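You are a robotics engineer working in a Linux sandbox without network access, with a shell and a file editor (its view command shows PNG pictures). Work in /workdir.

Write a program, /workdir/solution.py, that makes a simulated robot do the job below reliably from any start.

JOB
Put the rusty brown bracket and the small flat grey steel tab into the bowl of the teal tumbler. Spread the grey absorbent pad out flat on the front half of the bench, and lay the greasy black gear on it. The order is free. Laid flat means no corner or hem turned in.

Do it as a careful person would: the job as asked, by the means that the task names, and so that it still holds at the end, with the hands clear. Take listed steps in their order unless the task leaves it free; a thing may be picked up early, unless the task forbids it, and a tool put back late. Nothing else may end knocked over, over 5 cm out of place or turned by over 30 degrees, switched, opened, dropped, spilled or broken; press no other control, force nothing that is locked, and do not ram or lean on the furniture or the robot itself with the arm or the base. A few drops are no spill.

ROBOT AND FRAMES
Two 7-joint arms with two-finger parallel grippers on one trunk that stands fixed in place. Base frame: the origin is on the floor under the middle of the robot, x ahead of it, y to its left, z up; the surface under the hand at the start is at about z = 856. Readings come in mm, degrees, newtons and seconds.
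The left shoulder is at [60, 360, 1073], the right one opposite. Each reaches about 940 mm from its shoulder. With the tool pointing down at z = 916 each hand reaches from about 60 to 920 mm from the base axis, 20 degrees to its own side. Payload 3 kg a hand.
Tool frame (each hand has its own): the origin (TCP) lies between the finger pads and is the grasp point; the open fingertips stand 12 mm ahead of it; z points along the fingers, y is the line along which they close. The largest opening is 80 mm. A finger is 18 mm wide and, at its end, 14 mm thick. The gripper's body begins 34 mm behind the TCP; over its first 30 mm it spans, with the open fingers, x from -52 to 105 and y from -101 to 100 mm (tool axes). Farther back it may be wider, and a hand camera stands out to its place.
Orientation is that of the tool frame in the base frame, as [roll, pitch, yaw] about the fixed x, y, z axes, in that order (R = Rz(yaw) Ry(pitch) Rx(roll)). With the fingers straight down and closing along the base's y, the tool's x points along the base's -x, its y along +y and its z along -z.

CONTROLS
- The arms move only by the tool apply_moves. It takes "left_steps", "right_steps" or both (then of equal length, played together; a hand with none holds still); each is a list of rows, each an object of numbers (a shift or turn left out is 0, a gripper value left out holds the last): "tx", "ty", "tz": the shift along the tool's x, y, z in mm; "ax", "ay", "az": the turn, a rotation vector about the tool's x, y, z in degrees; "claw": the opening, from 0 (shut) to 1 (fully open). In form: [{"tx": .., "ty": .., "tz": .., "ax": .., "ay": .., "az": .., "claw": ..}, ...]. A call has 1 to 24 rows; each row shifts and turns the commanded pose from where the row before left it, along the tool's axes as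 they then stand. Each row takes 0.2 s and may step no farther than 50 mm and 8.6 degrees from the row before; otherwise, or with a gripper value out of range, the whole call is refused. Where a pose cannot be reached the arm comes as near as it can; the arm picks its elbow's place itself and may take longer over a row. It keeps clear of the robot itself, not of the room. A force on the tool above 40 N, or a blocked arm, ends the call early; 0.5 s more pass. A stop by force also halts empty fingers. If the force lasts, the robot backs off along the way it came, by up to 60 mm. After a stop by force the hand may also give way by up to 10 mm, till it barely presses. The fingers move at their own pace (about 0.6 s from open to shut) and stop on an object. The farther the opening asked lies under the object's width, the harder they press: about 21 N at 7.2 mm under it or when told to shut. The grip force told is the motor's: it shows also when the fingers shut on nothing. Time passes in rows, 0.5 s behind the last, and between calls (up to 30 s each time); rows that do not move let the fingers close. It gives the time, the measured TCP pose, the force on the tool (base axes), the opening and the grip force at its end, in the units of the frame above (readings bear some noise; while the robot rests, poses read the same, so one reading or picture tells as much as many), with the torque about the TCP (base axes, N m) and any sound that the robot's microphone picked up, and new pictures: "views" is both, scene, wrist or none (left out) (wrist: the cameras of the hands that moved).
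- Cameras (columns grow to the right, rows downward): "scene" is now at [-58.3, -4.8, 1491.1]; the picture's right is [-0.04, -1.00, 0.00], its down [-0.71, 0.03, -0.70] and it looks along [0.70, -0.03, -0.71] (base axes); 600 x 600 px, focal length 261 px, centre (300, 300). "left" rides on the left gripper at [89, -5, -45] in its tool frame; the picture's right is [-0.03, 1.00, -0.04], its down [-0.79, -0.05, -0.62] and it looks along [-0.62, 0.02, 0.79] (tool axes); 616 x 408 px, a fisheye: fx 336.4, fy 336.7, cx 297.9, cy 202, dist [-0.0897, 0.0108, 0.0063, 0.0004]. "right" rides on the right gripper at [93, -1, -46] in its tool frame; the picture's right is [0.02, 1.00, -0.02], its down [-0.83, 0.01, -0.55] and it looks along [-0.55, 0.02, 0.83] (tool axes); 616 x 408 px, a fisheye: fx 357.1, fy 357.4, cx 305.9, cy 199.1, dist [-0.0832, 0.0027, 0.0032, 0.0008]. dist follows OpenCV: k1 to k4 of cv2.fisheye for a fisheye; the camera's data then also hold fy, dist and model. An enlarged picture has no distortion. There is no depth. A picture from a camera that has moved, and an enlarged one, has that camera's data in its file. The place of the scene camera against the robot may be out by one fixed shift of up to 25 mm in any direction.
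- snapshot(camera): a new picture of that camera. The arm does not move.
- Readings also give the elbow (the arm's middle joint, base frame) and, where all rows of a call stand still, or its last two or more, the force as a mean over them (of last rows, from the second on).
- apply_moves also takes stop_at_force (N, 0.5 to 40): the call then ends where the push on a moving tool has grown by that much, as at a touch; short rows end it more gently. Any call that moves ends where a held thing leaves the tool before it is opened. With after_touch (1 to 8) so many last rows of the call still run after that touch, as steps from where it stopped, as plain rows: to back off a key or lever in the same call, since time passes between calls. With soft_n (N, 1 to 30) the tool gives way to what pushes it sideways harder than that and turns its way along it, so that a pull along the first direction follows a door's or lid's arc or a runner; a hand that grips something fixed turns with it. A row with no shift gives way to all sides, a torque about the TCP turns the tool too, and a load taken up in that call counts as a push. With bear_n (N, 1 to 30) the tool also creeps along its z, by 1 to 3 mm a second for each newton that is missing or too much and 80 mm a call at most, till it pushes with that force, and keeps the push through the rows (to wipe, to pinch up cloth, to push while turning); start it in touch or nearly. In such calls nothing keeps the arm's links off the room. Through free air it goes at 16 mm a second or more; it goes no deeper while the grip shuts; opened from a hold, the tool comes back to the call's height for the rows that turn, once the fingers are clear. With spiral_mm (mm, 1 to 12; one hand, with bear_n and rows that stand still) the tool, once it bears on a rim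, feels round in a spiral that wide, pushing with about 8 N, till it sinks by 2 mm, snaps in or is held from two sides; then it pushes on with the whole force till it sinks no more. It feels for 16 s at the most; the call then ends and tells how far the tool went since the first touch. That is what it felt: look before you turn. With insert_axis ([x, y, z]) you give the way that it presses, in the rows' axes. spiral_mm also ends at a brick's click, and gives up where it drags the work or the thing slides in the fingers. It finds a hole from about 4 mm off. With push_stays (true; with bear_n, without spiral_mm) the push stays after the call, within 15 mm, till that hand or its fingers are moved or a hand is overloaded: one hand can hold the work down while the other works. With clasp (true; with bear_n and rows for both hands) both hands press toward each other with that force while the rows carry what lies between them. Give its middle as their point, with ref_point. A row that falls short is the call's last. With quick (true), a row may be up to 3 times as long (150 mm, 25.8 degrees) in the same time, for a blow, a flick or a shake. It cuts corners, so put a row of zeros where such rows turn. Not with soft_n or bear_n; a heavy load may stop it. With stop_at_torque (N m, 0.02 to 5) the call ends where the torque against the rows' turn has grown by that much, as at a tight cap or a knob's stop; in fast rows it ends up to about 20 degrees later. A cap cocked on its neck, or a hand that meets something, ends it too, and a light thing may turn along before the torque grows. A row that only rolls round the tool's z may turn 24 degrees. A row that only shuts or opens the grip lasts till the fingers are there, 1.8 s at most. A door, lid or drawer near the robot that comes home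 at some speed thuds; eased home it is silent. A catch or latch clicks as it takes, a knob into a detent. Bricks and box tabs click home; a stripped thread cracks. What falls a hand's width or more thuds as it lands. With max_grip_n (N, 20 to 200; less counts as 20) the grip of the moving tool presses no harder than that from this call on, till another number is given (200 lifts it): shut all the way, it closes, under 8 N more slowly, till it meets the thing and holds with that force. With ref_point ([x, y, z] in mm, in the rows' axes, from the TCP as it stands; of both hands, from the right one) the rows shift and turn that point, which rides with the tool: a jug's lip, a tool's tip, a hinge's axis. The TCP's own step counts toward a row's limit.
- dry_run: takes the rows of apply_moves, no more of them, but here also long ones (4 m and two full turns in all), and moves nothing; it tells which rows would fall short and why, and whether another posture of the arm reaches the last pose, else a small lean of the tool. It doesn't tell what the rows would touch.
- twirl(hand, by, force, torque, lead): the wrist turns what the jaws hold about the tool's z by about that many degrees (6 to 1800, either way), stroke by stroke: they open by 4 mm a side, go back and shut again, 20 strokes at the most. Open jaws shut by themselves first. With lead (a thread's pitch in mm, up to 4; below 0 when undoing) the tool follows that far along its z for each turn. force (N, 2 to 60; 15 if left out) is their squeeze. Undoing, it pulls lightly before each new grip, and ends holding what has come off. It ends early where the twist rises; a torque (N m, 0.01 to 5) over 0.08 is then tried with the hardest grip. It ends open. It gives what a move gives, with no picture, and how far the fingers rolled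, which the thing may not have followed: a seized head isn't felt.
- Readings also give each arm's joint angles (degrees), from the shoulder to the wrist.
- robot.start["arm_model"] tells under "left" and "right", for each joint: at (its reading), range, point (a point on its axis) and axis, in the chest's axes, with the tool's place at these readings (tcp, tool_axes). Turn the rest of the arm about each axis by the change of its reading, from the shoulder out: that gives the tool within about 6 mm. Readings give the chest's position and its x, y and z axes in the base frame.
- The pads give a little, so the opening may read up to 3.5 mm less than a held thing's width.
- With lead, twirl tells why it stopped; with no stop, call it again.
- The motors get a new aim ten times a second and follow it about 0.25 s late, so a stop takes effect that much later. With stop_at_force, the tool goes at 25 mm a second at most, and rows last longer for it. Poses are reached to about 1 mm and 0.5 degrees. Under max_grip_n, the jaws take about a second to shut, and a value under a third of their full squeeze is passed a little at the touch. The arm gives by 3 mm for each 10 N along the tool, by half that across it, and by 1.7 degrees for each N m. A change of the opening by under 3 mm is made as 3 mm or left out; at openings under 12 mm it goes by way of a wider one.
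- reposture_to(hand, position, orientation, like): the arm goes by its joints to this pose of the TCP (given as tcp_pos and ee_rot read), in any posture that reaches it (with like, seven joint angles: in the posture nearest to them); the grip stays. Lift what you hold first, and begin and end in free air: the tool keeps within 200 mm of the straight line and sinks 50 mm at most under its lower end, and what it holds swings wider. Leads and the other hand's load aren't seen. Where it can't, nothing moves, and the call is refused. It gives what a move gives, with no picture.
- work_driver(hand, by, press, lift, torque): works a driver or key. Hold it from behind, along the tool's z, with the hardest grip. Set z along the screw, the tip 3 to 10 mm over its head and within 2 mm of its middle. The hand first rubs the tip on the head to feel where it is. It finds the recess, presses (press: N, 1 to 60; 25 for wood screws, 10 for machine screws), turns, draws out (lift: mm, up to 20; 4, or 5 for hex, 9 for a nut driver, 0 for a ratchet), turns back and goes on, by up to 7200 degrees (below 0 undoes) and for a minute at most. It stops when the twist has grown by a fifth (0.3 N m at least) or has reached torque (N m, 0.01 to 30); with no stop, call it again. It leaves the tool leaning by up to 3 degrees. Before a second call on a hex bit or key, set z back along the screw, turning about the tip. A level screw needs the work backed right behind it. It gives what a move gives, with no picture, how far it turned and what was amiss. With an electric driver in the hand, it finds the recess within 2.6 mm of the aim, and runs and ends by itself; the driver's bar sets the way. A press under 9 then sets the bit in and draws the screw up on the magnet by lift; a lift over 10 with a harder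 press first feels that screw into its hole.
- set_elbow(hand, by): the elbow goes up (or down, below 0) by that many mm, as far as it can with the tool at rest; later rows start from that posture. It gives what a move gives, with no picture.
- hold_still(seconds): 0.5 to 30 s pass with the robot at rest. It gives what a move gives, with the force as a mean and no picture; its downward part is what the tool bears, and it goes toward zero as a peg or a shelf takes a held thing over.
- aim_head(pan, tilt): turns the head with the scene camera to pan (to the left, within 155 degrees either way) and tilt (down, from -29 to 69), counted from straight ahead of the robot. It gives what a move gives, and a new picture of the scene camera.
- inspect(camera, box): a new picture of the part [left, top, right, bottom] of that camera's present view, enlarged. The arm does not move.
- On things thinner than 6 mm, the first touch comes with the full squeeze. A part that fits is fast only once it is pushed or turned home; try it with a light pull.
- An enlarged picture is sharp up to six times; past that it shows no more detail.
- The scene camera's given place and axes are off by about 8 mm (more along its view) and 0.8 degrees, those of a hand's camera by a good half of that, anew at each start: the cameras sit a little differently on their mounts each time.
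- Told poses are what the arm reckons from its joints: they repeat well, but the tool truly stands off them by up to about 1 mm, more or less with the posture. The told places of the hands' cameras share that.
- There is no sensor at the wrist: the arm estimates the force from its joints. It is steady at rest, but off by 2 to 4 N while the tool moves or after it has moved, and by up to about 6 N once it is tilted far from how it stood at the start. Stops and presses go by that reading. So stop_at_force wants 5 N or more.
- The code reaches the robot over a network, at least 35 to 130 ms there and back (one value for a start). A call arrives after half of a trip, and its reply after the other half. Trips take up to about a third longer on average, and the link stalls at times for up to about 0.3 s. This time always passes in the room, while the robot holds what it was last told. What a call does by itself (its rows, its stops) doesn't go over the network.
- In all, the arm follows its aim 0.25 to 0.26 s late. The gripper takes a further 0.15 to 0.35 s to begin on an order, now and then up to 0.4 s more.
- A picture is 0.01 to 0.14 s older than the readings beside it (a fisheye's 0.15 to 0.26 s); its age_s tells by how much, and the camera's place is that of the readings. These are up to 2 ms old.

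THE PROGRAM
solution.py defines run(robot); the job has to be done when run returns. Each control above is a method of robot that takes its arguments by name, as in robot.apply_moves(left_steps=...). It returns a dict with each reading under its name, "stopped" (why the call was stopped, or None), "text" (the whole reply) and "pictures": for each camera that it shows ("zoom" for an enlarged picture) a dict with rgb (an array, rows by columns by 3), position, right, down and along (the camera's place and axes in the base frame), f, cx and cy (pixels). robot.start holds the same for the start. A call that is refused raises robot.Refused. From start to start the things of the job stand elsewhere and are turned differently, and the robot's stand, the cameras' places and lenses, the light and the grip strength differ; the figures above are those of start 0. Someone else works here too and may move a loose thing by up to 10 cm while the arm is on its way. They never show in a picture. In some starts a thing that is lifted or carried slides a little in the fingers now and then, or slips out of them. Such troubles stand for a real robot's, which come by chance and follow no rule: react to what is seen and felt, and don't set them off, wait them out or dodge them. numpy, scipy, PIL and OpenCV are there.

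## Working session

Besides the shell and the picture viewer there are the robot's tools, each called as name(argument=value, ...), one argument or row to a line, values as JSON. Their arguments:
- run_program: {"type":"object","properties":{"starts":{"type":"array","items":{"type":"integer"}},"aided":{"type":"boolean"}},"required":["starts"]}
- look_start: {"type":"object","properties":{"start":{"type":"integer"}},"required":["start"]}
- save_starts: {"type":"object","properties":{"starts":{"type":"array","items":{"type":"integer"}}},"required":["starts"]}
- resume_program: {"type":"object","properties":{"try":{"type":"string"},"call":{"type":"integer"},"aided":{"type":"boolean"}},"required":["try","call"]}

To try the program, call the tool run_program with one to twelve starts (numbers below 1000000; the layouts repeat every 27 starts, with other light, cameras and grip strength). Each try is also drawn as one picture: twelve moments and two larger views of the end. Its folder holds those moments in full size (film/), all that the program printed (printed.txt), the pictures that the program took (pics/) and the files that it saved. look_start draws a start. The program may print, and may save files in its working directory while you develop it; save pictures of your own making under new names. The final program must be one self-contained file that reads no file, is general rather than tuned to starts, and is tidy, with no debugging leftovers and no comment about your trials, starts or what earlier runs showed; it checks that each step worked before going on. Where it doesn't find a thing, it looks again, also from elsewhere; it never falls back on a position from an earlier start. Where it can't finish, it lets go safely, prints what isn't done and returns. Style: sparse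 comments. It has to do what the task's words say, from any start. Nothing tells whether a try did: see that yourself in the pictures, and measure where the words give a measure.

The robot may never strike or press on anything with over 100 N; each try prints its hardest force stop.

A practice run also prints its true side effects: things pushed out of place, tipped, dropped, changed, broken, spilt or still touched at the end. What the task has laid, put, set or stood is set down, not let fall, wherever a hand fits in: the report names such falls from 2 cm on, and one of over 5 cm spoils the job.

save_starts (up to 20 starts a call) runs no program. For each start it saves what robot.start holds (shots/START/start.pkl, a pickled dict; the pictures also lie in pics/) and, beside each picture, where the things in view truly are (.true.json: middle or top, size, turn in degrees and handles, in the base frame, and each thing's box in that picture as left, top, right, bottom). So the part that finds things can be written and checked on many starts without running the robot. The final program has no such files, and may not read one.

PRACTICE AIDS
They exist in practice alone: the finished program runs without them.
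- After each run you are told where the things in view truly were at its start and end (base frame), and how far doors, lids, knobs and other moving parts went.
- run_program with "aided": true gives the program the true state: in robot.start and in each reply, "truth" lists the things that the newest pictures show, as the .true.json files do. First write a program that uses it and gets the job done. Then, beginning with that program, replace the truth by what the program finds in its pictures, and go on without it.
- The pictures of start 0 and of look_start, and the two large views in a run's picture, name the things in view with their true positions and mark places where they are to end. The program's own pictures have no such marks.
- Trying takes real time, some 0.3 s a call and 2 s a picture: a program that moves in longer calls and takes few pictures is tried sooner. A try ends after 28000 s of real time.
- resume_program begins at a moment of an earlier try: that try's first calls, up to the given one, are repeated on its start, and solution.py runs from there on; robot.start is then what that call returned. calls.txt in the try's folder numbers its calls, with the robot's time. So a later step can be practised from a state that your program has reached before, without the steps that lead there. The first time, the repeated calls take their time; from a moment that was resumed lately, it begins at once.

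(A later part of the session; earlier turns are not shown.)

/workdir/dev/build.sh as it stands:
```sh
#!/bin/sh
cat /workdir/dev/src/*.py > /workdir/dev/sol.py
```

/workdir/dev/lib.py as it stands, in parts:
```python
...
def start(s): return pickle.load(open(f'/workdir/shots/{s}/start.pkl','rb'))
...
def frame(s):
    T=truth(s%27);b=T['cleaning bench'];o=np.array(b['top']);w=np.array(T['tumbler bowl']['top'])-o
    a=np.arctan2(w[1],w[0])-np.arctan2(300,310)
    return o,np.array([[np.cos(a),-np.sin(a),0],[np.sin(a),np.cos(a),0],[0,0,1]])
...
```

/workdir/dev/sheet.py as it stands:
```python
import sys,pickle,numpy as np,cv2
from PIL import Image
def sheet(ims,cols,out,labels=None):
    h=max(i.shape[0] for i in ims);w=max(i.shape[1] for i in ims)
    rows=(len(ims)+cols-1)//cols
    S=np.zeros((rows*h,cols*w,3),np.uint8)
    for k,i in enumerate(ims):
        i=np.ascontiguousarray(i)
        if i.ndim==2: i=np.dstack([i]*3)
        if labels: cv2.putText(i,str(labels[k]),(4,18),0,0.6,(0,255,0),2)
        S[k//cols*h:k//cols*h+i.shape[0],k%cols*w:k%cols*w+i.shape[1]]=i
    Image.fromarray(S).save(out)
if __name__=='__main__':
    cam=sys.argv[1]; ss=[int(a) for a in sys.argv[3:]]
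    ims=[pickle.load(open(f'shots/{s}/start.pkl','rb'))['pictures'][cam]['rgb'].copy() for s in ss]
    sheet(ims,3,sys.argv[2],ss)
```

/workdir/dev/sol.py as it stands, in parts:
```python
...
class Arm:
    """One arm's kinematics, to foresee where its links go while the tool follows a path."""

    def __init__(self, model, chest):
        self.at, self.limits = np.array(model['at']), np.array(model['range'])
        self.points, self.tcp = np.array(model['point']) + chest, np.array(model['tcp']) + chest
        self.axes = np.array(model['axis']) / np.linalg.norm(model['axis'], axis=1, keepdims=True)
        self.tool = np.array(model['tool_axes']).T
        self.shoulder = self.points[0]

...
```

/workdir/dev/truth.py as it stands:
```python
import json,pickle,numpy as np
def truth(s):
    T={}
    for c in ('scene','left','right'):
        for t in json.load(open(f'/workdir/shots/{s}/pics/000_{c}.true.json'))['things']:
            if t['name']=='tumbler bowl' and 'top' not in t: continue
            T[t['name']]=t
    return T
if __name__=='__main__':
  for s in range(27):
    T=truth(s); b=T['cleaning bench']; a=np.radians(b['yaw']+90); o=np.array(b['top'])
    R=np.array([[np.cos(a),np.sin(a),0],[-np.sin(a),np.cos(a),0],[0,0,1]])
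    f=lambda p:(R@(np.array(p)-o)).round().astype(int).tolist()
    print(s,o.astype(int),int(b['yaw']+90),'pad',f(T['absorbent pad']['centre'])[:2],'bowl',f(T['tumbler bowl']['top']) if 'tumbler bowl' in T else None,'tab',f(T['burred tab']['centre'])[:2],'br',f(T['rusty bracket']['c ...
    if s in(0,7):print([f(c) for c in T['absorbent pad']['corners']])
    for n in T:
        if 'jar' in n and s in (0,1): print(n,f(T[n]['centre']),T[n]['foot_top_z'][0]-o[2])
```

View /workdir/dev/a.png

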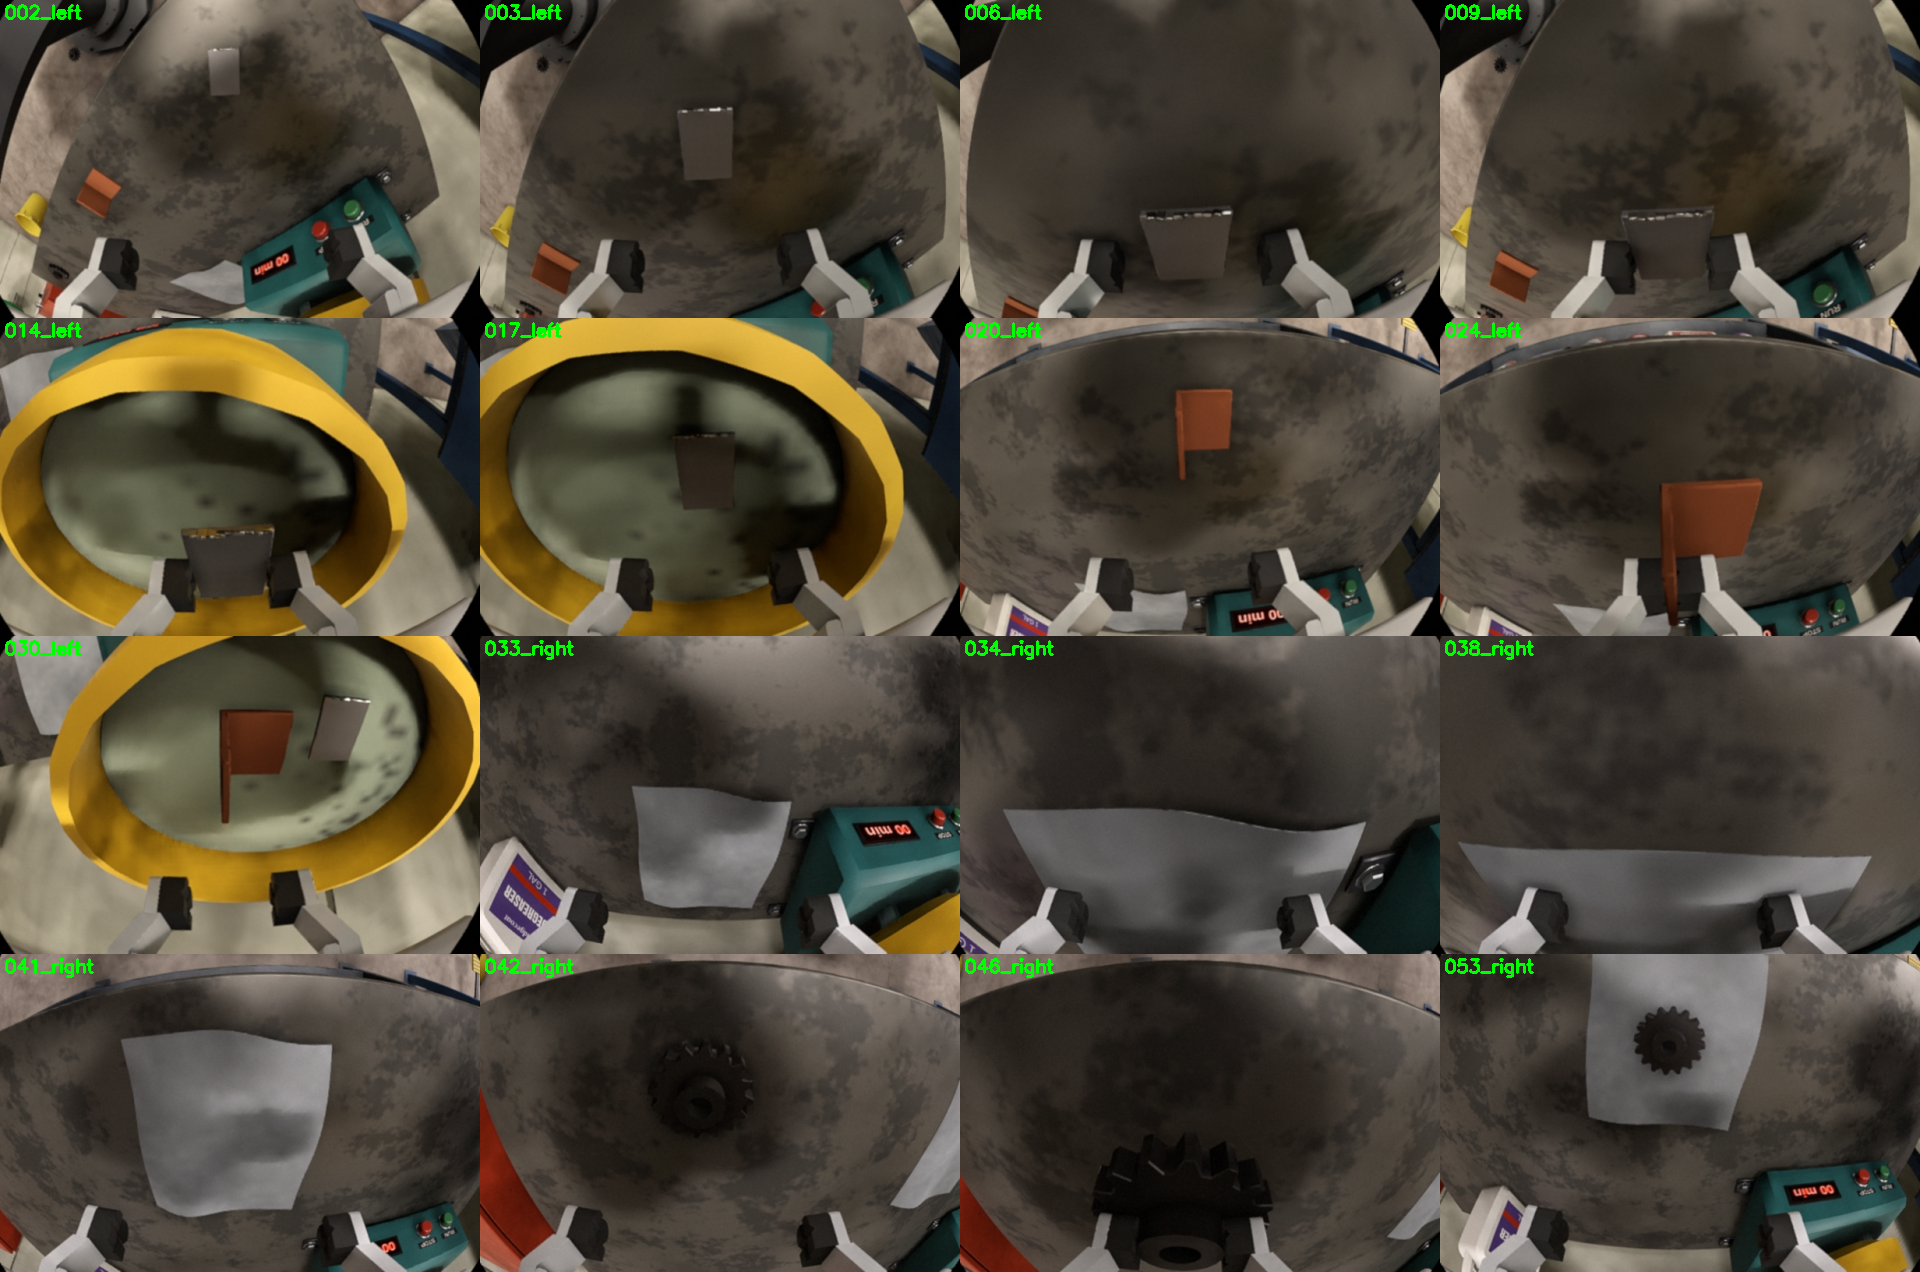

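View /workdir/runs/007_start8/film.png

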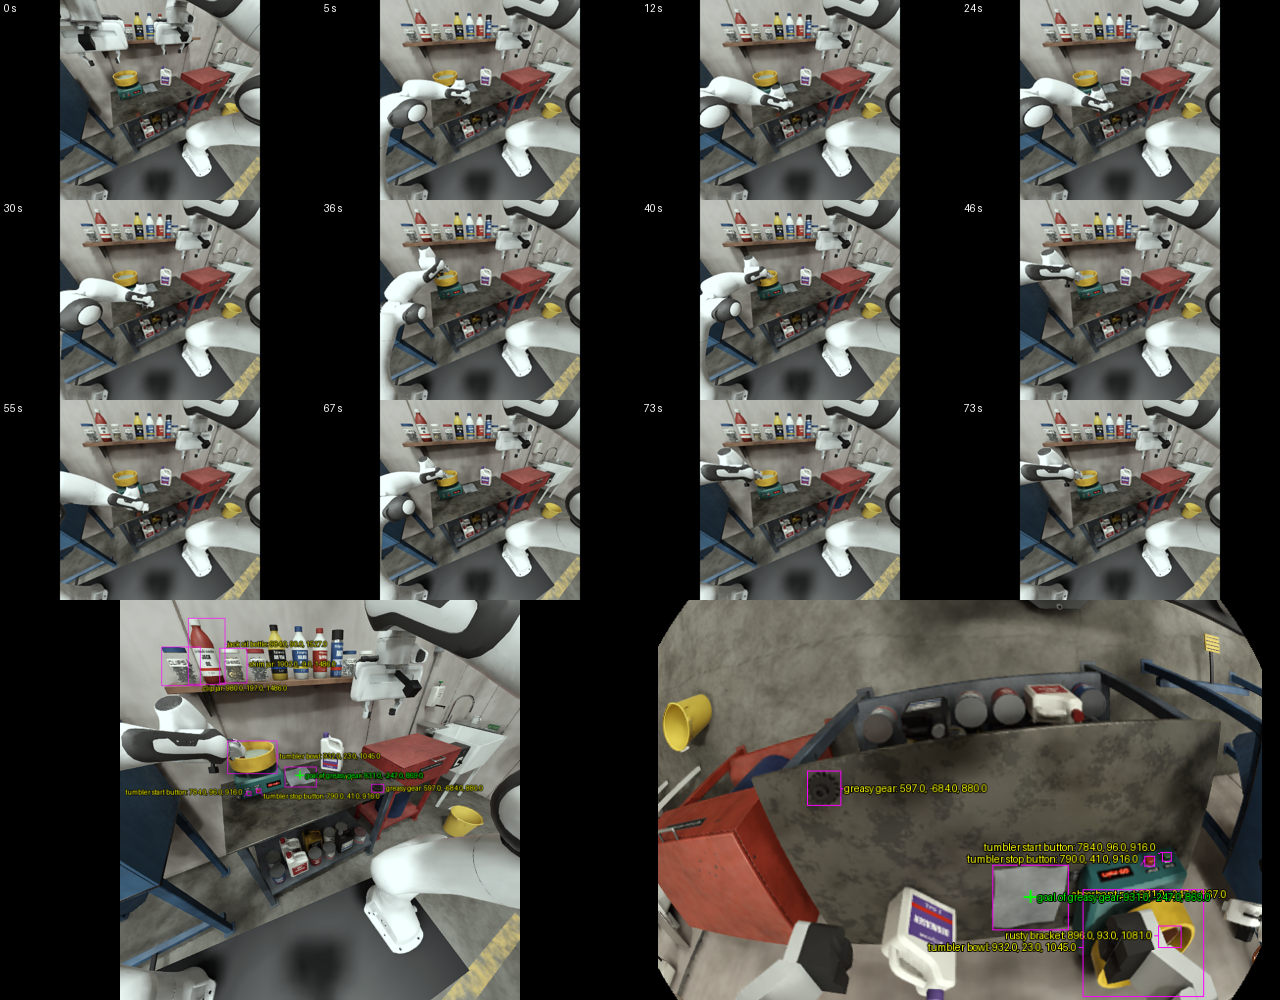

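```bash
cd /workdir/dev; python - <<'E'
import lib,numpy as np
d=lib.start(0)
for k,v in d.items():
    if k not in('pictures','text'): print(k,v)
print(d['text'][:1500])
print({k:(v if k!='rgb' else v.shape) for k,v in d['pictures']['left'].items()})
E
cat t7.py t8.py; tail -30 ../runs/007_start8/printed.txt | cut -c1-260
```

```text
stopped None
time_s 0.0
left_tcp_pos [441.8, 200.5, 1401.3]
left_ee_rot [-180.0, 0.0, -180.0]
left_contact_force [0.0, 0.0, 0.0]
left_moment [0.0, 0.0, 0.0]
left_gripper_width 80.0
left_gripper_force 0.0
left_joint angles [5.6, -16.3, 12.7, 85.8, 3.8, 110.2, 19.1]
left_elbow [47.1, 343.1, 1399.0]
right_tcp_pos [461.7, -149.4, 1387.7]
right_ee_rot [180.0, 0.0, -180.0]
right_contact_force [0.0, 0.0, 0.0]
right_moment [0.0, 0.0, 0.0]
right_gripper_width 80.0
right_gripper_force 0.0
right_joint angles [17.9, -10.3, 8.1, 82.4, 1.5, 107.8, 26.4]
right_elbow [79.0, -341.9, 1399.1]
chest position [0.2, 0.0, 1073.0]
chest axes [[1.0, 0.0, 0.0], [0.0, 1.0, 0.0], [0.0, 0.0, 1.0]]
head pan, tilt [-2.6, 45.5]
arm_model {'left': {'at': [5.6, -16.32, 12.69, 85.75, 3.78, 110.17, 19.09], 'range': [[-164.0, 164.0], [-99.0, 99.0], [-164.0, 164.0], [6.0, 174.0], [-164.0, 164.0], [-33.0, 179.0], [-209.0, 119.0]], 'point': [[60.0, 360.0, 0.0], [60.0, 360.0, 0.0], [-28.4, 368.7, 303.3], [46.7, 343.1, 325.9], [358.8, 229.3, 535.4], [358.8, 229.3, 535.4], [441.9, 200.5, 428.4]], 'axis': [[0.0, 0.0, -1.0], [0.0976, 0.9952, 0.0], [0.2797, -0.0274, -0.9597], [0.305, 0.9504, 0.0617], [-0.8872, 0.3071, -0.3445], [0.3271, 0.945, -0.0002], [0.0003, 0.0001, 1.0]], 'slides': [False, False, False, False, False, False, False], 'tcp': [441.9, 200.5, 328.4], 'tool_axes': [[-1.0, 0.0, 0.0003], [0.0, 1.0, -0.0001], [-0.0003, -0.0001, -1.0]]}, 'right': {'at': [17.91, -10.32, 8.13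, 82.37, 1.53, 107.85, 26.39], 'range': [[-164.0, 164.0], [-99.0, 99.0], [-164.0, 164.0], [6.0, 174.0], [-164.0, 164.0], [-33.0, 179.0], [-209.0, 119.0]], 'point': [[60.0, -360.0, 0.0], [60.0, -360.0, 0.0], [6.1, -377.4, 310.9], [79.0, -341.6, 325.5], [382.8, -188.5, 521.7], [382.8, -188.5, 521.7], [461.7, -149.4, 414.7]], 'axis': [[0.0, 0.0, 1.0], [-0.3075, 0.9516, 0.0], [-0.1705, -0.0551, 0.9838], [-0.4368, 0.8992, -0.0253], [0.8528, 0.4229, 0.3064], [-0.4443, 0.8959, 0.0002], [-0.0001, 0.0001, -1.0]], 'slides': [False, False, False, False, False, False, False], 'tcp': [461.7, -149.4, 314.7], 'tool_axes': [[-1.0, 0.0002, 0.0001], [0.0002, 1.0, 0.0001], [-0.0001, 0.0001, -1.0]]}}
time_s: 0.0
left_tcp_pos: [441.8, 200.5, 1401.3]
left_ee_rot: [-180.0, 0.0, -180.0]
left_contact_force: [0.0, 0.0, 0.0]
left_moment: [0.0, 0.0, 0.0]
left_gripper_width: 80.0
left_gripper_force: 0.0
left_joint angles: [5.6, -16.3, 12.7, 85.8, 3.8, 110.2, 19.1]
left_elbow: [47.1, 343.1, 1399.0]
right_tcp_pos: [461.7, -149.4, 1387.7]
right_ee_rot: [180.0, 0.0, -180.0]
right_contact_force: [0.0, 0.0, 0.0]
right_moment: [0.0, 0.0, 0.0]
right_gripper_width: 80.0
right_gripper_force: 0.0
right_joint angles: [17.9, -10.3, 8.1, 82.4, 1.5, 107.8, 26.4]
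right_elbow: [79.0, -341.9, 1399.1]
chest position: [0.2, 0.0, 1073.0]
chest axes: [[1.0, 0.0, 0.0], [0.0, 1.0, 0.0], [0.0, 0.0, 1.0]]
head pan, tilt: [-2.6, 45.5]
{'position': array([ 353.1,  197.2, 1445.7]), 'right': array([0.0281, 0.9986, 0.0442]), 'down': array([ 0.7848, -0.0494,  0.6178]), 'along': array([ 0.6192,  0.0173, -0.7851]), 'f': 336.4, 'cx': 297.9, 'cy': 202.0, 'fy': 336.7, 'dist': array([-0.0897,  0.0108,  0.0063,  0.0004]), 'model': 'fisheye', 'age_s': 0.205, 'rgb': (408, 616, 3)}
import lib,os,time
from sol import *
np.set_printoptions(precision=1,suppress=True,linewidth=200)
S=sorted(int(s) for s in os.listdir('/workdir/shots'));D=[];ims=[]
for s in S:
    d=lib.start(s);o,R=lib.frame(s);T=Frame(o+R@[-160,0,0],bearing(R[:,0]))
    V=[View(p,colour_cast(p['rgb']),c) for c,p in d['pictures'].items()]
    for v in V[1:]: v.hide_gripper(np.array(d[v.hand+'_tcp_pos']),Rotation.from_euler('xyz',d[v.hand+'_ee_rot'],degrees=True).as_matrix(),80)
    for v in V:
        px=bowl_pixels(v,860)
        im=np.clip(v.rgb,0,255).astype(np.uint8);im[v.clear==0]//=3
        if px is not None:
            hull = cv2.convexHull(px.astype(np.int32))[:, 0]
            free = cv2.erode(v.clear, np.ones((7, 7), np.uint8), borderValue=0)
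            hull = hull[free[hull[:, 1], hull[:, 0]] > 0]
            im[px[:,1],px[:,0]]=(255,0,255)
            for h in hull: cv2.circle(im,tuple(h.tolist()),2,(0,255,0),-1)
            if v.hand!='scene': D.append((np.tile(T.local(v.position),(len(hull),1)),v.rays(hull)@T.axes))
        elif v.hand=='scene': print('none',s)
        if s in(1,2): ims.append(im)
lib.sheet([ims[i] for i in (0,1,2,3,4,5)],3,'a.png')
P=np.concatenate([a for a,b in D]);Q=np.concatenate([b for a,b in D])
def f(x):
    z=np.linspace(x[1],x[2],10);X=P[:,None]+Q[:,None]*((z-P[:,2:])/Q[:,2:])[...,None]
    return np.linalg.norm(X[...,:2]-[470,300],axis=2).min(1)-x[0]
r=least_squares(f,[135,160,250],loss='cauchy',f_scale=5);print(r.x,np.median(abs(r.fun)))
import lib,pickle
from sol import *
d=lib.start(0);A=Arm(d['arm_model']['left'],np.array([0,0,1073.]))
log=pickle.load(open('../runs/007_start0/log.pkl','rb'));ims=[]
import glob
fs=sorted(glob.glob('../runs/007_start0/pics/*zoom.png'))+sorted(glob.glob('../runs/007_start0/pics/*3_scene.png'))
for f,l in zip(fs,(log[1],log[2],log[1])):
    p=lib.loadpic(f);v=View(p,1);im=p['rgb'].copy();q=np.array(l[3]);L,H=A.body(q);tcp,tool,_,_=A.chain(q);F=finger_balls(80);F[:,:3]=tcp+F[:,:3]@tool.T
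    v.correct(np.array([0,6,0,-.4,0,0]))
    for b in np.r_[L,H,F]:
        c=v.project(b[:3]);dd=(b[:3]-v.position)@v.axes[:,2]
        if dd>100: cv2.circle(im,tuple(c.astype(int).tolist()),int(b[3]*v.focal[0]/dd),(255,0,0),1)
    ims.append(im)
lib.sheet(ims,3,'a.png')
 21.8 left [562.8, -99.9, 882.9] [-180.0, 14.9, 140.1] F [0.1, -1.2, 1.6] M [0.16, 0.06, -0.05] w 0.0 28.0 q [40.2, 31.0, 2.2, 109.0, -4.1, 25.2, 5.5] ['stopped in row 15 (left hand): the force on the tool changed by as muc']
grip 23.6 left [562.7, -99.8, 882.9] [-180.0, 14.8, 140.1] F [-0.2, -1.4, 0.9] M [0.17, 0.0, -0.04] w 56.2 0.0 q [40.2, 31.0, 2.3, 109.0, -4.1, 25.3, 5.5] []
 24.3 left [562.1, -99.1, 912.0] [179.9, 15.0, 140.1] F [1.0, -1.1, -0.1] M [0.05, 0.14, -0.08] w 56.2 0.1 q [40.0, 27.7, 2.6, 109.4, -3.9, 28.0, 5.4] []
 25.4 left [566.4, -102.6, 897.8] [-179.9, 0.1, 140.0] F [0.3, -1.4, 0.7] M [0.06, 0.04, -0.07] w 56.2 0.1 q [39.4, 34.9, 3.5, 94.6, -2.4, 50.5, 3.8] []
touch 28.5 left [566.2, -102.3, 878.1] [-179.9, 0.1, 140.1] F [0.6, -0.7, 1.6] M [-0.04, 0.01, 0.0] w 56.2 0.2 q [39.5, 36.7, 3.4, 94.8, -2.6, 48.4, 4.0] ['stopped in row 13 (left hand): the force on the tool changed by as muc']
grip 30.0 left [566.2, -102.3, 878.0] [-179.9, 0.2, 140.1] F [0.4, -0.7, 1.7] M [-0.05, 0.0, -0.01] w 28.9 36.3 q [39.5, 36.7, 3.4, 94.9, -2.6, 48.4, 4.0] []
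 31.2 left [566.5, -102.4, 937.8] [-179.9, 0.1, 140.1] F [0.1, -0.7, 0.4] M [0.02, 0.03, -0.16] w 28.9 36.2 q [39.1, 31.7, 3.9, 93.6, -2.4, 54.7, 3.9] []
 33.3 left [699.8, 110.7, 1162.3] [179.8, 27.8, 158.5] F [0.1, -1.4, 0.0] M [0.07, 0.06, 0.01] w 28.9 35.8 q [25.4, 8.0, -4.3, 104.5, 0.7, 39.8, -0.6] []
 35.8 left [859.1, 52.8, 1160.5] [179.7, 28.0, 158.6] F [0.3, -1.5, 1.0] M [0.1, 0.13, -0.09] w 28.9 35.9 q [21.7, 58.9, -2.6, 22.9, 2.4, 70.2, -0.7] []
place 40.3 left [862.7, 48.9, 1092.0] [179.9, 27.8, 158.6] F [0.5, -0.3, 1.0] M [-0.07, 0.11, -0.01] w 28.9 36.2 q [22.2, 49.6, -1.9, 49.7, 1.8, 52.9, -0.8] ['stopped in row 20 (left hand): the force on the tool changed by as muc']
{'name': 'burred tab', 'centre': [867.0, 47.0, 1082.0], 'size': [50.0, 30.0, 3.0], 'yaw': -22.0, 'tilt': 28, 'foot_top_z': [1069.0, 1095.0]}
grip 41.9 left [862.7, 48.9, 1092.0] [179.8, 27.8, 158.6] F [0.5, -0.2, 0.6] M [-0.01, 0.07, -0.02] w 48.0 0.1 q [22.2, 49.6, -2.0, 49.7, 1.7, 52.9, -0.8] []
 42.9 left [862.7, 49.5, 1148.5] [179.8, 28.1, 158.6] F [0.0, -1.1, 0.2] M [0.11, 0.02, -0.04] w 48.0 0.1 q [21.6, 59.5, -1.8, 23.8, 1.7, 68.7, -0.5] []
{'name': 'burred tab', 'centre': [868.0, 47.0, 1062.0], 'size': [50.0, 30.0, 3.0], 'yaw': -29.0, 'tilt': 0, 'foot_top_z': [1061.0, 1064.0]}
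 45.8 left [699.8, 113.1, 1160.7] [179.8, 28.1, 158.6] F [-0.2, 0.6, 0.4] M [-0.07, 0.15, -0.05] w 48.0 0.1 q [21.7, 7.8, -0.6, 105.0, 0.1, 39.1, -0.3] []
 48.5 left [497.5, -25.7, 997.5] [179.8, 0.1, 155.2] F [0.2, -1.1, 0.9] M [0.02, -0.05, -0.07] w 64.0 0.0 q [32.9, 10.6, 8.9, 116.4, -2.3, 53.2, 18.2] []
 54.6 left [496.3, -26.9, 903.5] [-179.8, 0.0, 154.7] F [-0.7, -0.8, 1.2] M [-0.03, -0.07, -0.07] w 64.0 0.2 q [33.0, 19.0, 8.6, 120.1, -3.9, 41.1, 18.8] []
 55.5 left [497.2, -27.2, 895.1] [-179.8, 0.0, 154.7] F [-0.2, -0.6, 0.6] M [0.02, -0.1, -0.07] w 64.0 0.1 q [33.1, 20.1, 8.5, 120.0, -4.2, 40.2, 18.9] []
grip 57.5 left [497.2, -27.2, 895.1] [-179.8, 0.0, 154.7] F [-0.3, -0.6, 0.8] M [0.09, -0.07, -0.08] w 3.9 36.1 q [33.1, 20.1, 8.5, 119.9, -4.2, 40.3, 19.0] []
{'name': 'rusty bracket', 'centre': [505.0, -11.0, 886.0], 'size': [50.0, 40.0, 40.0], 'yaw': -25.0, 'tilt': 0, 'foot_top_z': [866.0, 906.0]}
 58.6 left [496.8, -26.7, 955.7] [-179.7, 0.0, 154.7] F [-0.5, -0.9, -1.1] M [0.01, -0.03, -0.09] w 3.9 36.2 q [32.5, 14.0, 9.3, 118.5, -2.7, 47.7, 18.0] []
{'name': 'rusty bracket', 'centre': [504.0, -10.0, 946.0], 'size': [50.0, 40.0, 40.0], 'yaw': -25.0, 'tilt': 0, 'foot_top_z': [926.0, 967.0]}
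 60.8 left [711.4, 146.7, 1181.4] [179.9, 32.9, 159.1] F [0.7, -1.3, -0.6] M [0.12, 0.1, -0.02] w 3.9 36.3 q [18.0, 5.6, -0.1, 107.1, 2.6, 34.4, -4.6] []
 63.2 left [877.1, 82.4, 1180.9] [179.9, 32.9, 159.1] F [0.3, -1.7, -0.5] M [0.16, 0.12, 0.03] w 3.9 36.7 q [18.5, 50.2, 0.2, 38.0, 1.2, 58.9, -2.6] []
place 67.3 left [877.7, 82.2, 1099.1] [179.9, 32.9, 159.1] F [-0.1, -1.3, 0.8] M [0.02, 0.05, 0.03] w 3.9 35.9 q [18.4, 46.0, 0.4, 57.3, 1.2, 43.9, -2.9] ['stopped in row 18 (left hand): the force on the tool changed by as muc']
{'name': 'rusty bracket', 'centre': [888.0, 97.0, 1091.0], 'size': [50.0, 40.0, 40.0], 'yaw': -21.0, 'tilt': 33, 'foot_top_z': [1061.0, 1122.0]}
grip 68.9 left [877.7, 82.2, 1099.2] [179.9, 32.9, 159.1] F [-0.6, -1.3, 0.5] M [0.02, 0.04, 0.03] w 28.1 0.2 q [18.4, 46.0, 0.4, 57.3, 1.2, 43.8, -2.9] []
 70.3 left [877.9, 82.9, 1181.2] [179.9, 32.9, 159.1] F [-0.2, -1.4, -0.5] M [0.09, 0.04, 0.04] w 28.1 0.0 q [18.4, 50.8, 0.4, 36.7, 0.9, 59.5, -2.5] []
{'name': 'rusty bracket', 'centre': [896.0, 93.0, 1081.0], 'size': [50.0, 40.0, 40.0], 'yaw': -28.0, 'tilt': 0, 'foot_top_z': [1061.0, 1101.0]}
 72.8 left [698.7, 112.9, 1180.2] [179.9, 32.9, 159.1] F [0.0, -0.9, -0.1] M [0.15, 0.08, -0.12] w 28.1 0.1 q [20.3, 5.6, 0.9, 107.3, -0.7, 34.2, 0.7] []
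```

```bash
cd /workdir/dev; cat > src/10_head.py <<'EOF'
"""Bracket and tab into the tumbler's bowl; pad flat on the bench's front half, gear on the pad.

Lengths are in mm and angles in degrees. The bench frame has its origin in the middle of the
top's front edge: u runs toward the wall, v to the left. A tool pose is [x, y, z, yaw, lean]:
fingers down, leaning toward the direction yaw, with the hand camera on the opposite side.
"""
import itertools
from collections import namedtuple

import cv2
import numpy as np
from scipy.optimize import least_squares, minimize
from scipy.spatial.transform import Rotation

HANDS = ('left', 'right')
BENCH_DEPTH, BENCH_LENGTH, BENCH_ROUGH_Z = 600, 1100, 860
BOWL_ON_BENCH = (470, 300)
BOWL_RADIUS, BOWL_WALL = 135, 10
BOWL_FOOT, BOWL_FILL, BOWL_RIM = 165, 195, 250
JUG_HEIGHT = 275
FINGERTIP, FULL_OPENING = 12, 80
HOVER = 90
TOUCH_FORCE = 6
UP = np.array([0., 0., 1.])

# Fixed furniture, as boxes (lowest corner, highest corner) in the bench frame.
FURNITURE = {
    'tumbler': ((348, 165, 0), (595, 435, 125)),
    'buttons': ((330, 318, 30), (350, 412, 70)),
    'shelf': ((440, -800, 530), (700, 650, 850)),
    'wall': ((620, -3000, -900), (900, 3000, 2000)),
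    'cabinet': ((-110, 730, -200), (700, 1800, 600)),
    'washer': ((20, -1500, -900), (700, -620, 80)),
}
BENCH_TOP = ((0, -BENCH_LENGTH / 2, -60), (BENCH_DEPTH, BENCH_LENGTH / 2, 0))

# Radius and height of an upright cylinder that holds each loose part.
BULK = {'bracket': (32, 42), 'tab': (28, 4), 'gear': (37, 28)}


class Trouble(Exception):
    """A step did not work out."""


def wrap(angle, period=360):
    return (angle + period / 2) % period - period / 2


def heading(angle):
    return np.array([np.cos(np.radians(angle)), np.sin(np.radians(angle)), 0.])


def bearing(vector):
    return np.degrees(np.arctan2(vector[1], vector[0]))


def turn(angle):
    c, s = np.cos(np.radians(angle)), np.sin(np.radians(angle))
    return np.array([[c, -s, 0], [s, c, 0], [0, 0, 1]])


def apart(a, b):
    return np.hypot(a[0] - b[0], a[1] - b[1])


def box_corners(low, high):
    return np.array(list(itertools.product(*zip(low, high))), float)


class Frame:
    """A place and a turn about the vertical."""

    def __init__(self, origin, yaw=0.):
        self.origin, self.yaw, self.axes = np.array(origin, float), float(yaw), turn(yaw)

    def world(self, points):
        return self.origin + np.asarray(points, float) @ self.axes.T

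    def local(self, points):
        return (np.asarray(points, float) - self.origin) @ self.axes

    def grid(self, u_range, v_range, step, height=0.):
        u, v = np.meshgrid(np.arange(*u_range, step), np.arange(*v_range, step), indexing='ij')
        return self.world(np.stack([u, v, np.full(u.shape, height)], -1))


def on_bench(bench, points, inset=0.):
    local = bench.local(points)
    return ((np.abs(local[..., 0] - BENCH_DEPTH / 2) < BENCH_DEPTH / 2 - inset)
            & (np.abs(local[..., 1]) < BENCH_LENGTH / 2 - inset))


EOF
cat > src/50_arm.py <<'EOF'
# ---------------------------------------------------------------- arms and clearances

def tool_axes(pose):
    c, s = np.cos(np.radians(pose[4])), np.sin(np.radians(pose[4]))
    return turn(pose[3]) @ np.array([[-c, 0, s], [0, 1, 0], [-s, 0, -c]])


def at_height(pose, z):
    return np.array([*pose[:2], z, *pose[3:]])


def shifted(pose, by):
    return pose + [*by, 0, 0]


def steps_between(a, b, step):
    count = max(1, np.linalg.norm(b[:3] - a[:3]) / step, np.linalg.norm(b[3:] - a[3:]) / 7)
    return np.linspace(a, b, int(np.ceil(count)) + 1)[1:]


def steps_along(poses, step):
    return np.vstack([poses[0], *(steps_between(a, b, step) for a, b in zip(poses, poses[1:]))])


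def balls(xs, ys, zs, radius):
    return np.array([(*centre, radius) for centre in itertools.product(xs, ys, zs)], float)


# The hand as balls (x, y, z, radius) in the tool frame.
PALM_BALLS = np.concatenate([
    balls([0], np.linspace(-84, 84, 15), [-54], 21),
    balls([-8, 8], np.linspace(-80, 80, 7), [-84, -110], 25),
    balls([-38], [-16, 16], [-58, -82], 20),
    balls([0], [-62, 0, 62], [-132], 40),
    balls([0], [0], [-140, -175, -210, -238], 50)])
CAMERA_BALLS = np.array([(44, 0, -98, 14), (62, 0, -87, 14), (78, 0, -76, 14), (99, 0, -62, 28.)])

Body = namedtuple('Body', 'links palm camera fingers')


def finger_balls(opening):
    half = opening / 2
    return np.concatenate([balls([-3, 3], [-half - 7, half + 7], [4, -6], 8),
                           balls([0], [-half - 20, half + 20], [-22], 14)])


def box_distance(points, low, high):
    beyond = np.maximum(np.subtract(low, points), np.subtract(points, high))
    return np.linalg.norm(np.maximum(beyond, 0), axis=-1) + np.minimum(beyond.max(-1), 0)


def box_gap(spheres, frame, boxes):
    low, high = np.swapaxes(boxes, 0, 1)
    return (box_distance(frame.local(spheres[:, None, :3]), low, high) - spheres[:, 3:]).min()


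def tube_gap(spheres, foot, radii, heights):
    offset = spheres[:, :3] - foot
    section = np.stack([np.hypot(offset[:, 0], offset[:, 1]), offset[:, 2]], -1)
    return (box_distance(section, *zip(radii, heights)) - spheres[:, 3]).min()


class Arm:
    """One arm's kinematics, to foresee where its links go while the tool follows a path."""

    def __init__(self, model, chest):
        self.at, self.limits = np.array(model['at']), np.array(model['range'])
        self.points, self.tcp = np.array(model['point']) + chest, np.array(model['tcp']) + chest
        self.axes = np.array(model['axis']) / np.linalg.norm(model['axis'], axis=1, keepdims=True)
        self.tool = np.array(model['tool_axes']).T
        self.shoulder = self.points[0]
        self.easy = np.array([0, 10, 0, 95, 0, 75, self.limits[6].mean()])
        tcp, tool = self.chain(self.easy)[:2]
        self.easy_place, self.easy_roll = tcp - self.shoulder, bearing(-tool[:, 0])

    def facing(self, point):
        return bearing(point[:2] - self.shoulder[:2])

    def pose(self, point, yaw, lean=0):
        """The pose with its yaw counted the way round that the wrist can turn."""
        middle = self.facing(point) + self.easy_roll
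        return np.array([*point, middle + wrap(yaw - middle), lean])

    def twist(self, pose):
        return abs(pose[3] - self.facing(pose) - self.easy_roll)

    def chain(self, joints):
        turns = Rotation.from_rotvec(self.axes * np.radians(joints - self.at)[:, None]).as_matrix()
        spin, shift, points, axes = np.eye(3), np.zeros(3), [], []
        for point, axis, local in zip(self.points, self.axes, turns):
            points.append(spin @ point + shift)
            axes.append(spin @ axis)
            spin = spin @ local
            shift = points[-1] - spin @ point
        return spin @ self.tcp + shift, spin @ self.tool, np.array(points), np.array(axes)

    def solve(self, joints, pose):
        """The nearest joint angles for a nearby pose, or None where there are none."""
        wanted = tool_axes(pose)
        for _ in range(8):
            tcp, tool, points, axes = self.chain(joints)
            twist = wanted @ tool.T
            error = np.r_[(pose[:3] - tcp) / 1000, (twist - twist.T)[[2, 0, 1], [1, 2, 0]] / 2]
            if np.abs(error).max() < 5e-4:
                inside = np.all((joints > self.limits[:, 0] + 3) & (joints < self.limits[:, 1] - 3))
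                return joints if inside and joints[3] > 36 else None
            jacobian = np.hstack([np.cross(axes, tcp - points) / 1000, axes]).T
            joints = joints + np.degrees(
                jacobian.T @ np.linalg.solve(jacobian @ jacobian.T + 1e-5 * np.eye(6), error))
        return None

    def follow(self, joints, poses):
        """The joint angles at each pose in turn; ends with None at the first one out of reach."""
        for pose in poses:
            joints = self.solve(joints, pose)
            yield joints
            if joints is None:
                return

    def posture(self, pose):
        """Joint angles for the pose with the elbow up, or None."""
        facing = self.facing(pose)
        joints = np.r_[facing * self.axes[0, 2], self.easy[1:]]
        start = np.r_[self.shoulder + turn(facing) @ self.easy_place, facing + self.easy_roll, 0]
        return list(self.follow(joints, np.linspace(start, pose, 5)[1:]))[-1]

    def body(self, joints, tips):
        tcp, tool, points, axes = self.chain(joints)
        shoulder, upper, elbow, wrist = points[[0, 2, 3, 4]]
        forearm = axes[4] * np.sign(axes[4] @ (elbow - wrist))
        links = [(*shoulder + (upper - shoulder) * t, 85) for t in (0, 0.3, 0.65)]
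        links += [(*elbow + axes[3] * side, 75) for side in (-50, 50)]
        links += [(*wrist + forearm * back, 68) for back in (200, 260, 320)]
        links += [(*wrist + forearm * back + axes[5] * side, 60)
                  for back in (0, 70, 140) for side in (back / 3 - 80, 0, 80 - back / 3)]
        return Body(np.array(links), *(np.column_stack([tcp + group[:, :3] @ tool.T, group[:, 3]])
                                       for group in (PALM_BALLS, CAMERA_BALLS, tips)))


class Room:
    """Where things are, as last seen."""

    def __init__(self, bench, bowl):
        self.bench, self.bowl = bench, bowl
        self.doubt = 35
        self.jug = bench, [((300, -BENCH_LENGTH / 2, 0), (BENCH_DEPTH, 0, JUG_HEIGHT))]
        self.parts = {}

    @property
    def z(self):
        return self.bench.origin[2]

    def gap(self, body, handled=None, in_bowl=False):
        """The least clearance of an arm. In the bowl the palm may come down to the rim."""
        whole = np.concatenate(body)
        gaps = [box_gap(whole, self.bench, list(FURNITURE.values())), box_gap(whole, *self.jug),
                box_gap(np.concatenate(body[:3]), self.bench, [BENCH_TOP])]
        if in_bowl:
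            gaps.append(tube_gap(np.concatenate([body.links, body.camera, body.fingers]), self.bowl,
                                 (BOWL_RADIUS - BOWL_WALL, BOWL_RADIUS), (0, BOWL_RIM)))
        else:
            gaps.append(tube_gap(whole, self.bowl, (-BOWL_RADIUS, BOWL_RADIUS), (125, BOWL_RIM)))
        for name, (radius, height) in BULK.items():
            if name != handled and self.parts.get(name):
                gaps.append(tube_gap(whole, self.parts[name].origin, (-radius, radius), (-50, height)))
        return min(gaps) - self.doubt


EOF
cat > src/60_motion.py <<'EOF'
# ---------------------------------------------------------------- moving

class Hand:
    """Moves one arm along paths that are clear of the room."""

    TRAVEL_GAP, WORK_GAP = 22, 3

    def __init__(self, name, robot, readings, room):
        self.name, self.robot, self.readings, self.room = name, robot, readings, room
        self.arm = Arm(readings['arm_model'][name], np.array(readings['chest position']))
        self.other = None
        self.parked = False
        self.load = None
        self.yaw = self.arm.pose(self.read('tcp_pos'), bearing(self.axes[:, 1]) - 90)[3]

    def read(self, what):
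        return np.array(self.readings[f'{self.name}_{what}'], float)

    @property
    def axes(self):
        return Rotation.from_euler('xyz', self.read('ee_rot'), degrees=True).as_matrix()

    @property
    def pose(self):
        _, across, along = self.axes.T
        yaw = self.yaw + wrap(bearing(across) - 90 - self.yaw)
        return np.array([*self.read('tcp_pos'), yaw, bearing([-along[2], along @ heading(yaw)])])

    @property
    def opening(self):
        return float(self.read('gripper_width'))

    def body(self, joints=None):
        tips = finger_balls(self.opening)
        if self.load:
            tips = np.vstack([tips, (0, 0, FINGERTIP, self.load.reach)])
        return self.arm.body(self.read('joint angles') if joints is None else joints, tips)

    def play(self, rows, **options):
        try:
            reply = self.robot.apply_moves(**{f'{self.name}_steps': rows}, **options)
        except self.robot.Refused as refusal:
            raise Trouble(f'a move was refused: {refusal}') from refusal
        self.readings.update(reply)
        self.yaw, self.parked = self.pose[3], False
        if self.load and self.opening < self.load.width / 3:
            self.load = None
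            raise Trouble('it slipped out of the fingers')
        return reply['stopped']

    def move(self, goal, step=45, **options):
        """Goes straight toward the goal; tells why it stopped early, if it did."""
        position, axes, rows = self.read('tcp_pos'), self.axes, []
        for pose in steps_between(self.pose, goal, step):
            spin = Rotation.from_matrix(axes.T @ tool_axes(pose)).as_rotvec(degrees=True)
            values = np.r_[(pose[:3] - position) @ axes, spin].tolist()
            rows.append(dict(zip(('tx', 'ty', 'tz', 'ax', 'ay', 'az'), values)))
            position, axes = pose[:3], tool_axes(pose)
        rows.append({})
        for first in range(0, len(rows), 24):
            stopped = self.play(rows[first:first + 24], **options)
            if stopped:
                return stopped
        return None

    def go(self, goal, step=45, within=5):
        for _ in range(3):
            stopped = self.move(goal, min(step, 25) if self.load else step)
            if stopped:
                raise Trouble(stopped)
            if np.linalg.norm(self.pose - goal) < within:
                return
        raise Trouble(f'the {self.name} hand fell short of its aim')

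    def lower(self, goal, slow=14):
        """Goes down toward the goal until it feels something; tells whether it did."""
        if self.pose[2] > goal[2] + slow + 3:
            if self.move(shifted(goal, UP * slow), 5, stop_at_force=TOUCH_FORCE + 2):
                return True
        return bool(self.move(goal, 2, stop_at_force=TOUCH_FORCE))

    def set_opening(self, opening):
        self.load = None
        if abs(opening - self.opening) > 3:
            self.play([{'claw': float(opening / FULL_OPENING)}, {}, {}])

    def leeway(self, poses, opening, handled=None, in_bowl=False, joints=None):
        """The least clearance along a path of close work; far below zero if it is out of reach."""
        if max(map(self.arm.twist, poses)) > 150:
            return -np.inf
        joints = self.arm.posture(poses[0]) if joints is None else joints
        if joints is None:
            return -np.inf
        least, tips = np.inf, finger_balls(opening)
        for joints in self.arm.follow(joints, steps_along(poses, 25)):
            if joints is None:
                return -np.inf
            least = min(least, self.room.gap(self.arm.body(joints, tips), handled, in_bowl))
            if least < 0:
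                break
        return least

    def route(self, goal):
        """The shortest of some ways to the goal that keeps its distance from everything."""
        start, joints, last = self.pose, self.read('joint angles'), self.arm.posture(goal)
        other = np.concatenate(self.other.body())

        def gap(angles):
            body = self.body(angles)
            own = np.concatenate(body)[:, None]
            between = np.linalg.norm(own[..., :3] - other[:, :3], axis=2) - own[..., 3] - other[:, 3]
            return min(self.room.gap(body, self.load and self.load.name), between.min() - 20)

        def is_clear(way):
            poses = steps_along(way, 25)
            if self.load and not on_bench(self.room.bench, way[1:-1, :3], 50).all():
                return False
            for i, angles in enumerate(self.arm.follow(joints, poses)):
                needed = min(self.TRAVEL_GAP, ends[0] + 2 * i, ends[1] + 2 * (len(poses) - 1 - i))
                if angles is None or gap(angles) < needed:
                    return False
            return True

        if last is not None:
            ends = gap(joints) - 4, max(gap(last) - 10, 0)
            for way in detours(start, goal):
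                if is_clear(way):
                    return way[1:]
        raise Trouble(f'the {self.name} arm has no clear way')

    def travel(self, goal):
        self.other.park()
        self.withdraw()
        for pose in self.route(goal):
            self.go(pose)

    def withdraw(self):
        """Comes up from the bench, or up and back out of the bowl."""
        pose, room = self.pose, self.room
        if apart(pose, room.bowl) < BOWL_RADIUS + 40 and pose[2] > room.z + BOWL_FILL and pose[4] > 10:
            pose = at_height(pose, max(pose[2], room.z + crossing_height(self.load)))
            self.go(pose, 20, 12)
            self.go(bowl_gate(room, pose), 30)
        elif pose[2] < room.z + 55:
            self.go(at_height(pose, room.z + HOVER), 20)

    def park(self):
        if self.parked:
            return
        self.withdraw()
        outward = np.sign(self.arm.shoulder[1])
        poses = [self.arm.pose(self.arm.shoulder + heading(angle) * 320 + UP * 300, angle)
                 for angle in outward * np.array([20, 0, 45, -20, 70])]
        goal = max(poses, key=lambda pose: min(self.leeway([pose], FULL_OPENING), self.TRAVEL_GAP))
        for pose in self.route(goal):
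            self.go(pose)
        self.parked = True


def detours(start, goal):
    """The straight way, then ways over one or two scattered points, the shortest first."""
    scatter = np.random.default_rng(0)
    ways = [np.array([start, goal])]
    for count, spread in itertools.product((1, 2), np.linspace(20, 160, 90)):
        between = start + (goal - start) * np.sort(scatter.random((count, 5)), 0)
        between[:, :3] += scatter.normal(0, spread, (count, 3))
        between[:, 2] = np.maximum(between[:, 2], min(start[2], goal[2]))
        ways.append(np.vstack([start, between, goal]))
    return sorted(ways, key=lambda way: np.linalg.norm(np.diff(way, axis=0), axis=1).sum() + 30 * len(way))


def crossing_height(load):
    return BOWL_RIM + (load.reach + FINGERTIP if load else 34)


def bowl_gate(room, pose):
    """The pose drawn back along its own direction until the hand is outside the bowl."""
    direction = heading(pose[3])
    return shifted(pose, -direction * ((pose[:3] - room.bowl) @ direction + BOWL_RADIUS + 90))


EOF
./build.sh; python - <<'E'
import lib,time
from sol import *
np.set_printoptions(precision=1,suppress=True,linewidth=200)
for s in (0,5,23):
  d=lib.start(s)
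  for h in HANDS:
    A=Arm(d['arm_model'][h],np.array(d['chest position']));print(d[h+'_tcp_pos'],A.easy_place,A.easy_roll,A.chain(A.easy)[1][:,2]);t=time.time();print(A.posture(A.pose(np.array([500,0,900.]),20,10)),time.time()-t)
E
```

```text
[441.8, 200.5, 1401.3] [616.4  -0.   70.2] -44.99177779668457 [ 0.  0. -1.]
[ 49.7  16.1  -9.2 126.8 -11.5  32.9  70.4] 0.0015811920166015625
[461.7, -149.4, 1387.7] [616.4  -0.1  70.2] 44.99600502120814 [ 0.  0. -1.]
[ 45.5  14.9  -5.8 130.3  -4.5  25.6  23.8] 0.0013659000396728516
[349.8, 464.2, 1410.6] [616.3  -0.   70.2] -45.007605702699294 [ 0.  0. -1.]
[ 49.7  16.1  -9.2 126.8 -11.5  32.9  70.4] 0.0013041496276855469
[330.0, 62.7, 1372.9] [616.4   0.   70.2] 44.9910896771036 [-0.  0. -1.]
[ 45.5  14.9  -5.8 130.3  -4.5  25.5  23.8] 0.0010538101196289062
[403.3, -80.6, 1295.3] [616.4  -0.   70.1] -44.99267247377555 [ 0. -0. -1.]
[ 49.7  16.1  -9.2 126.8 -11.5  32.9  70.4] 0.0014162063598632812
[409.7, -486.4, 1393.9] [616.4  -0.   70.2] 44.99321596206807 [ 0. -0. -1.]
[ 45.5  14.9  -5.8 130.3  -4.4  25.6  23.8] 0.0010955333709716797
```

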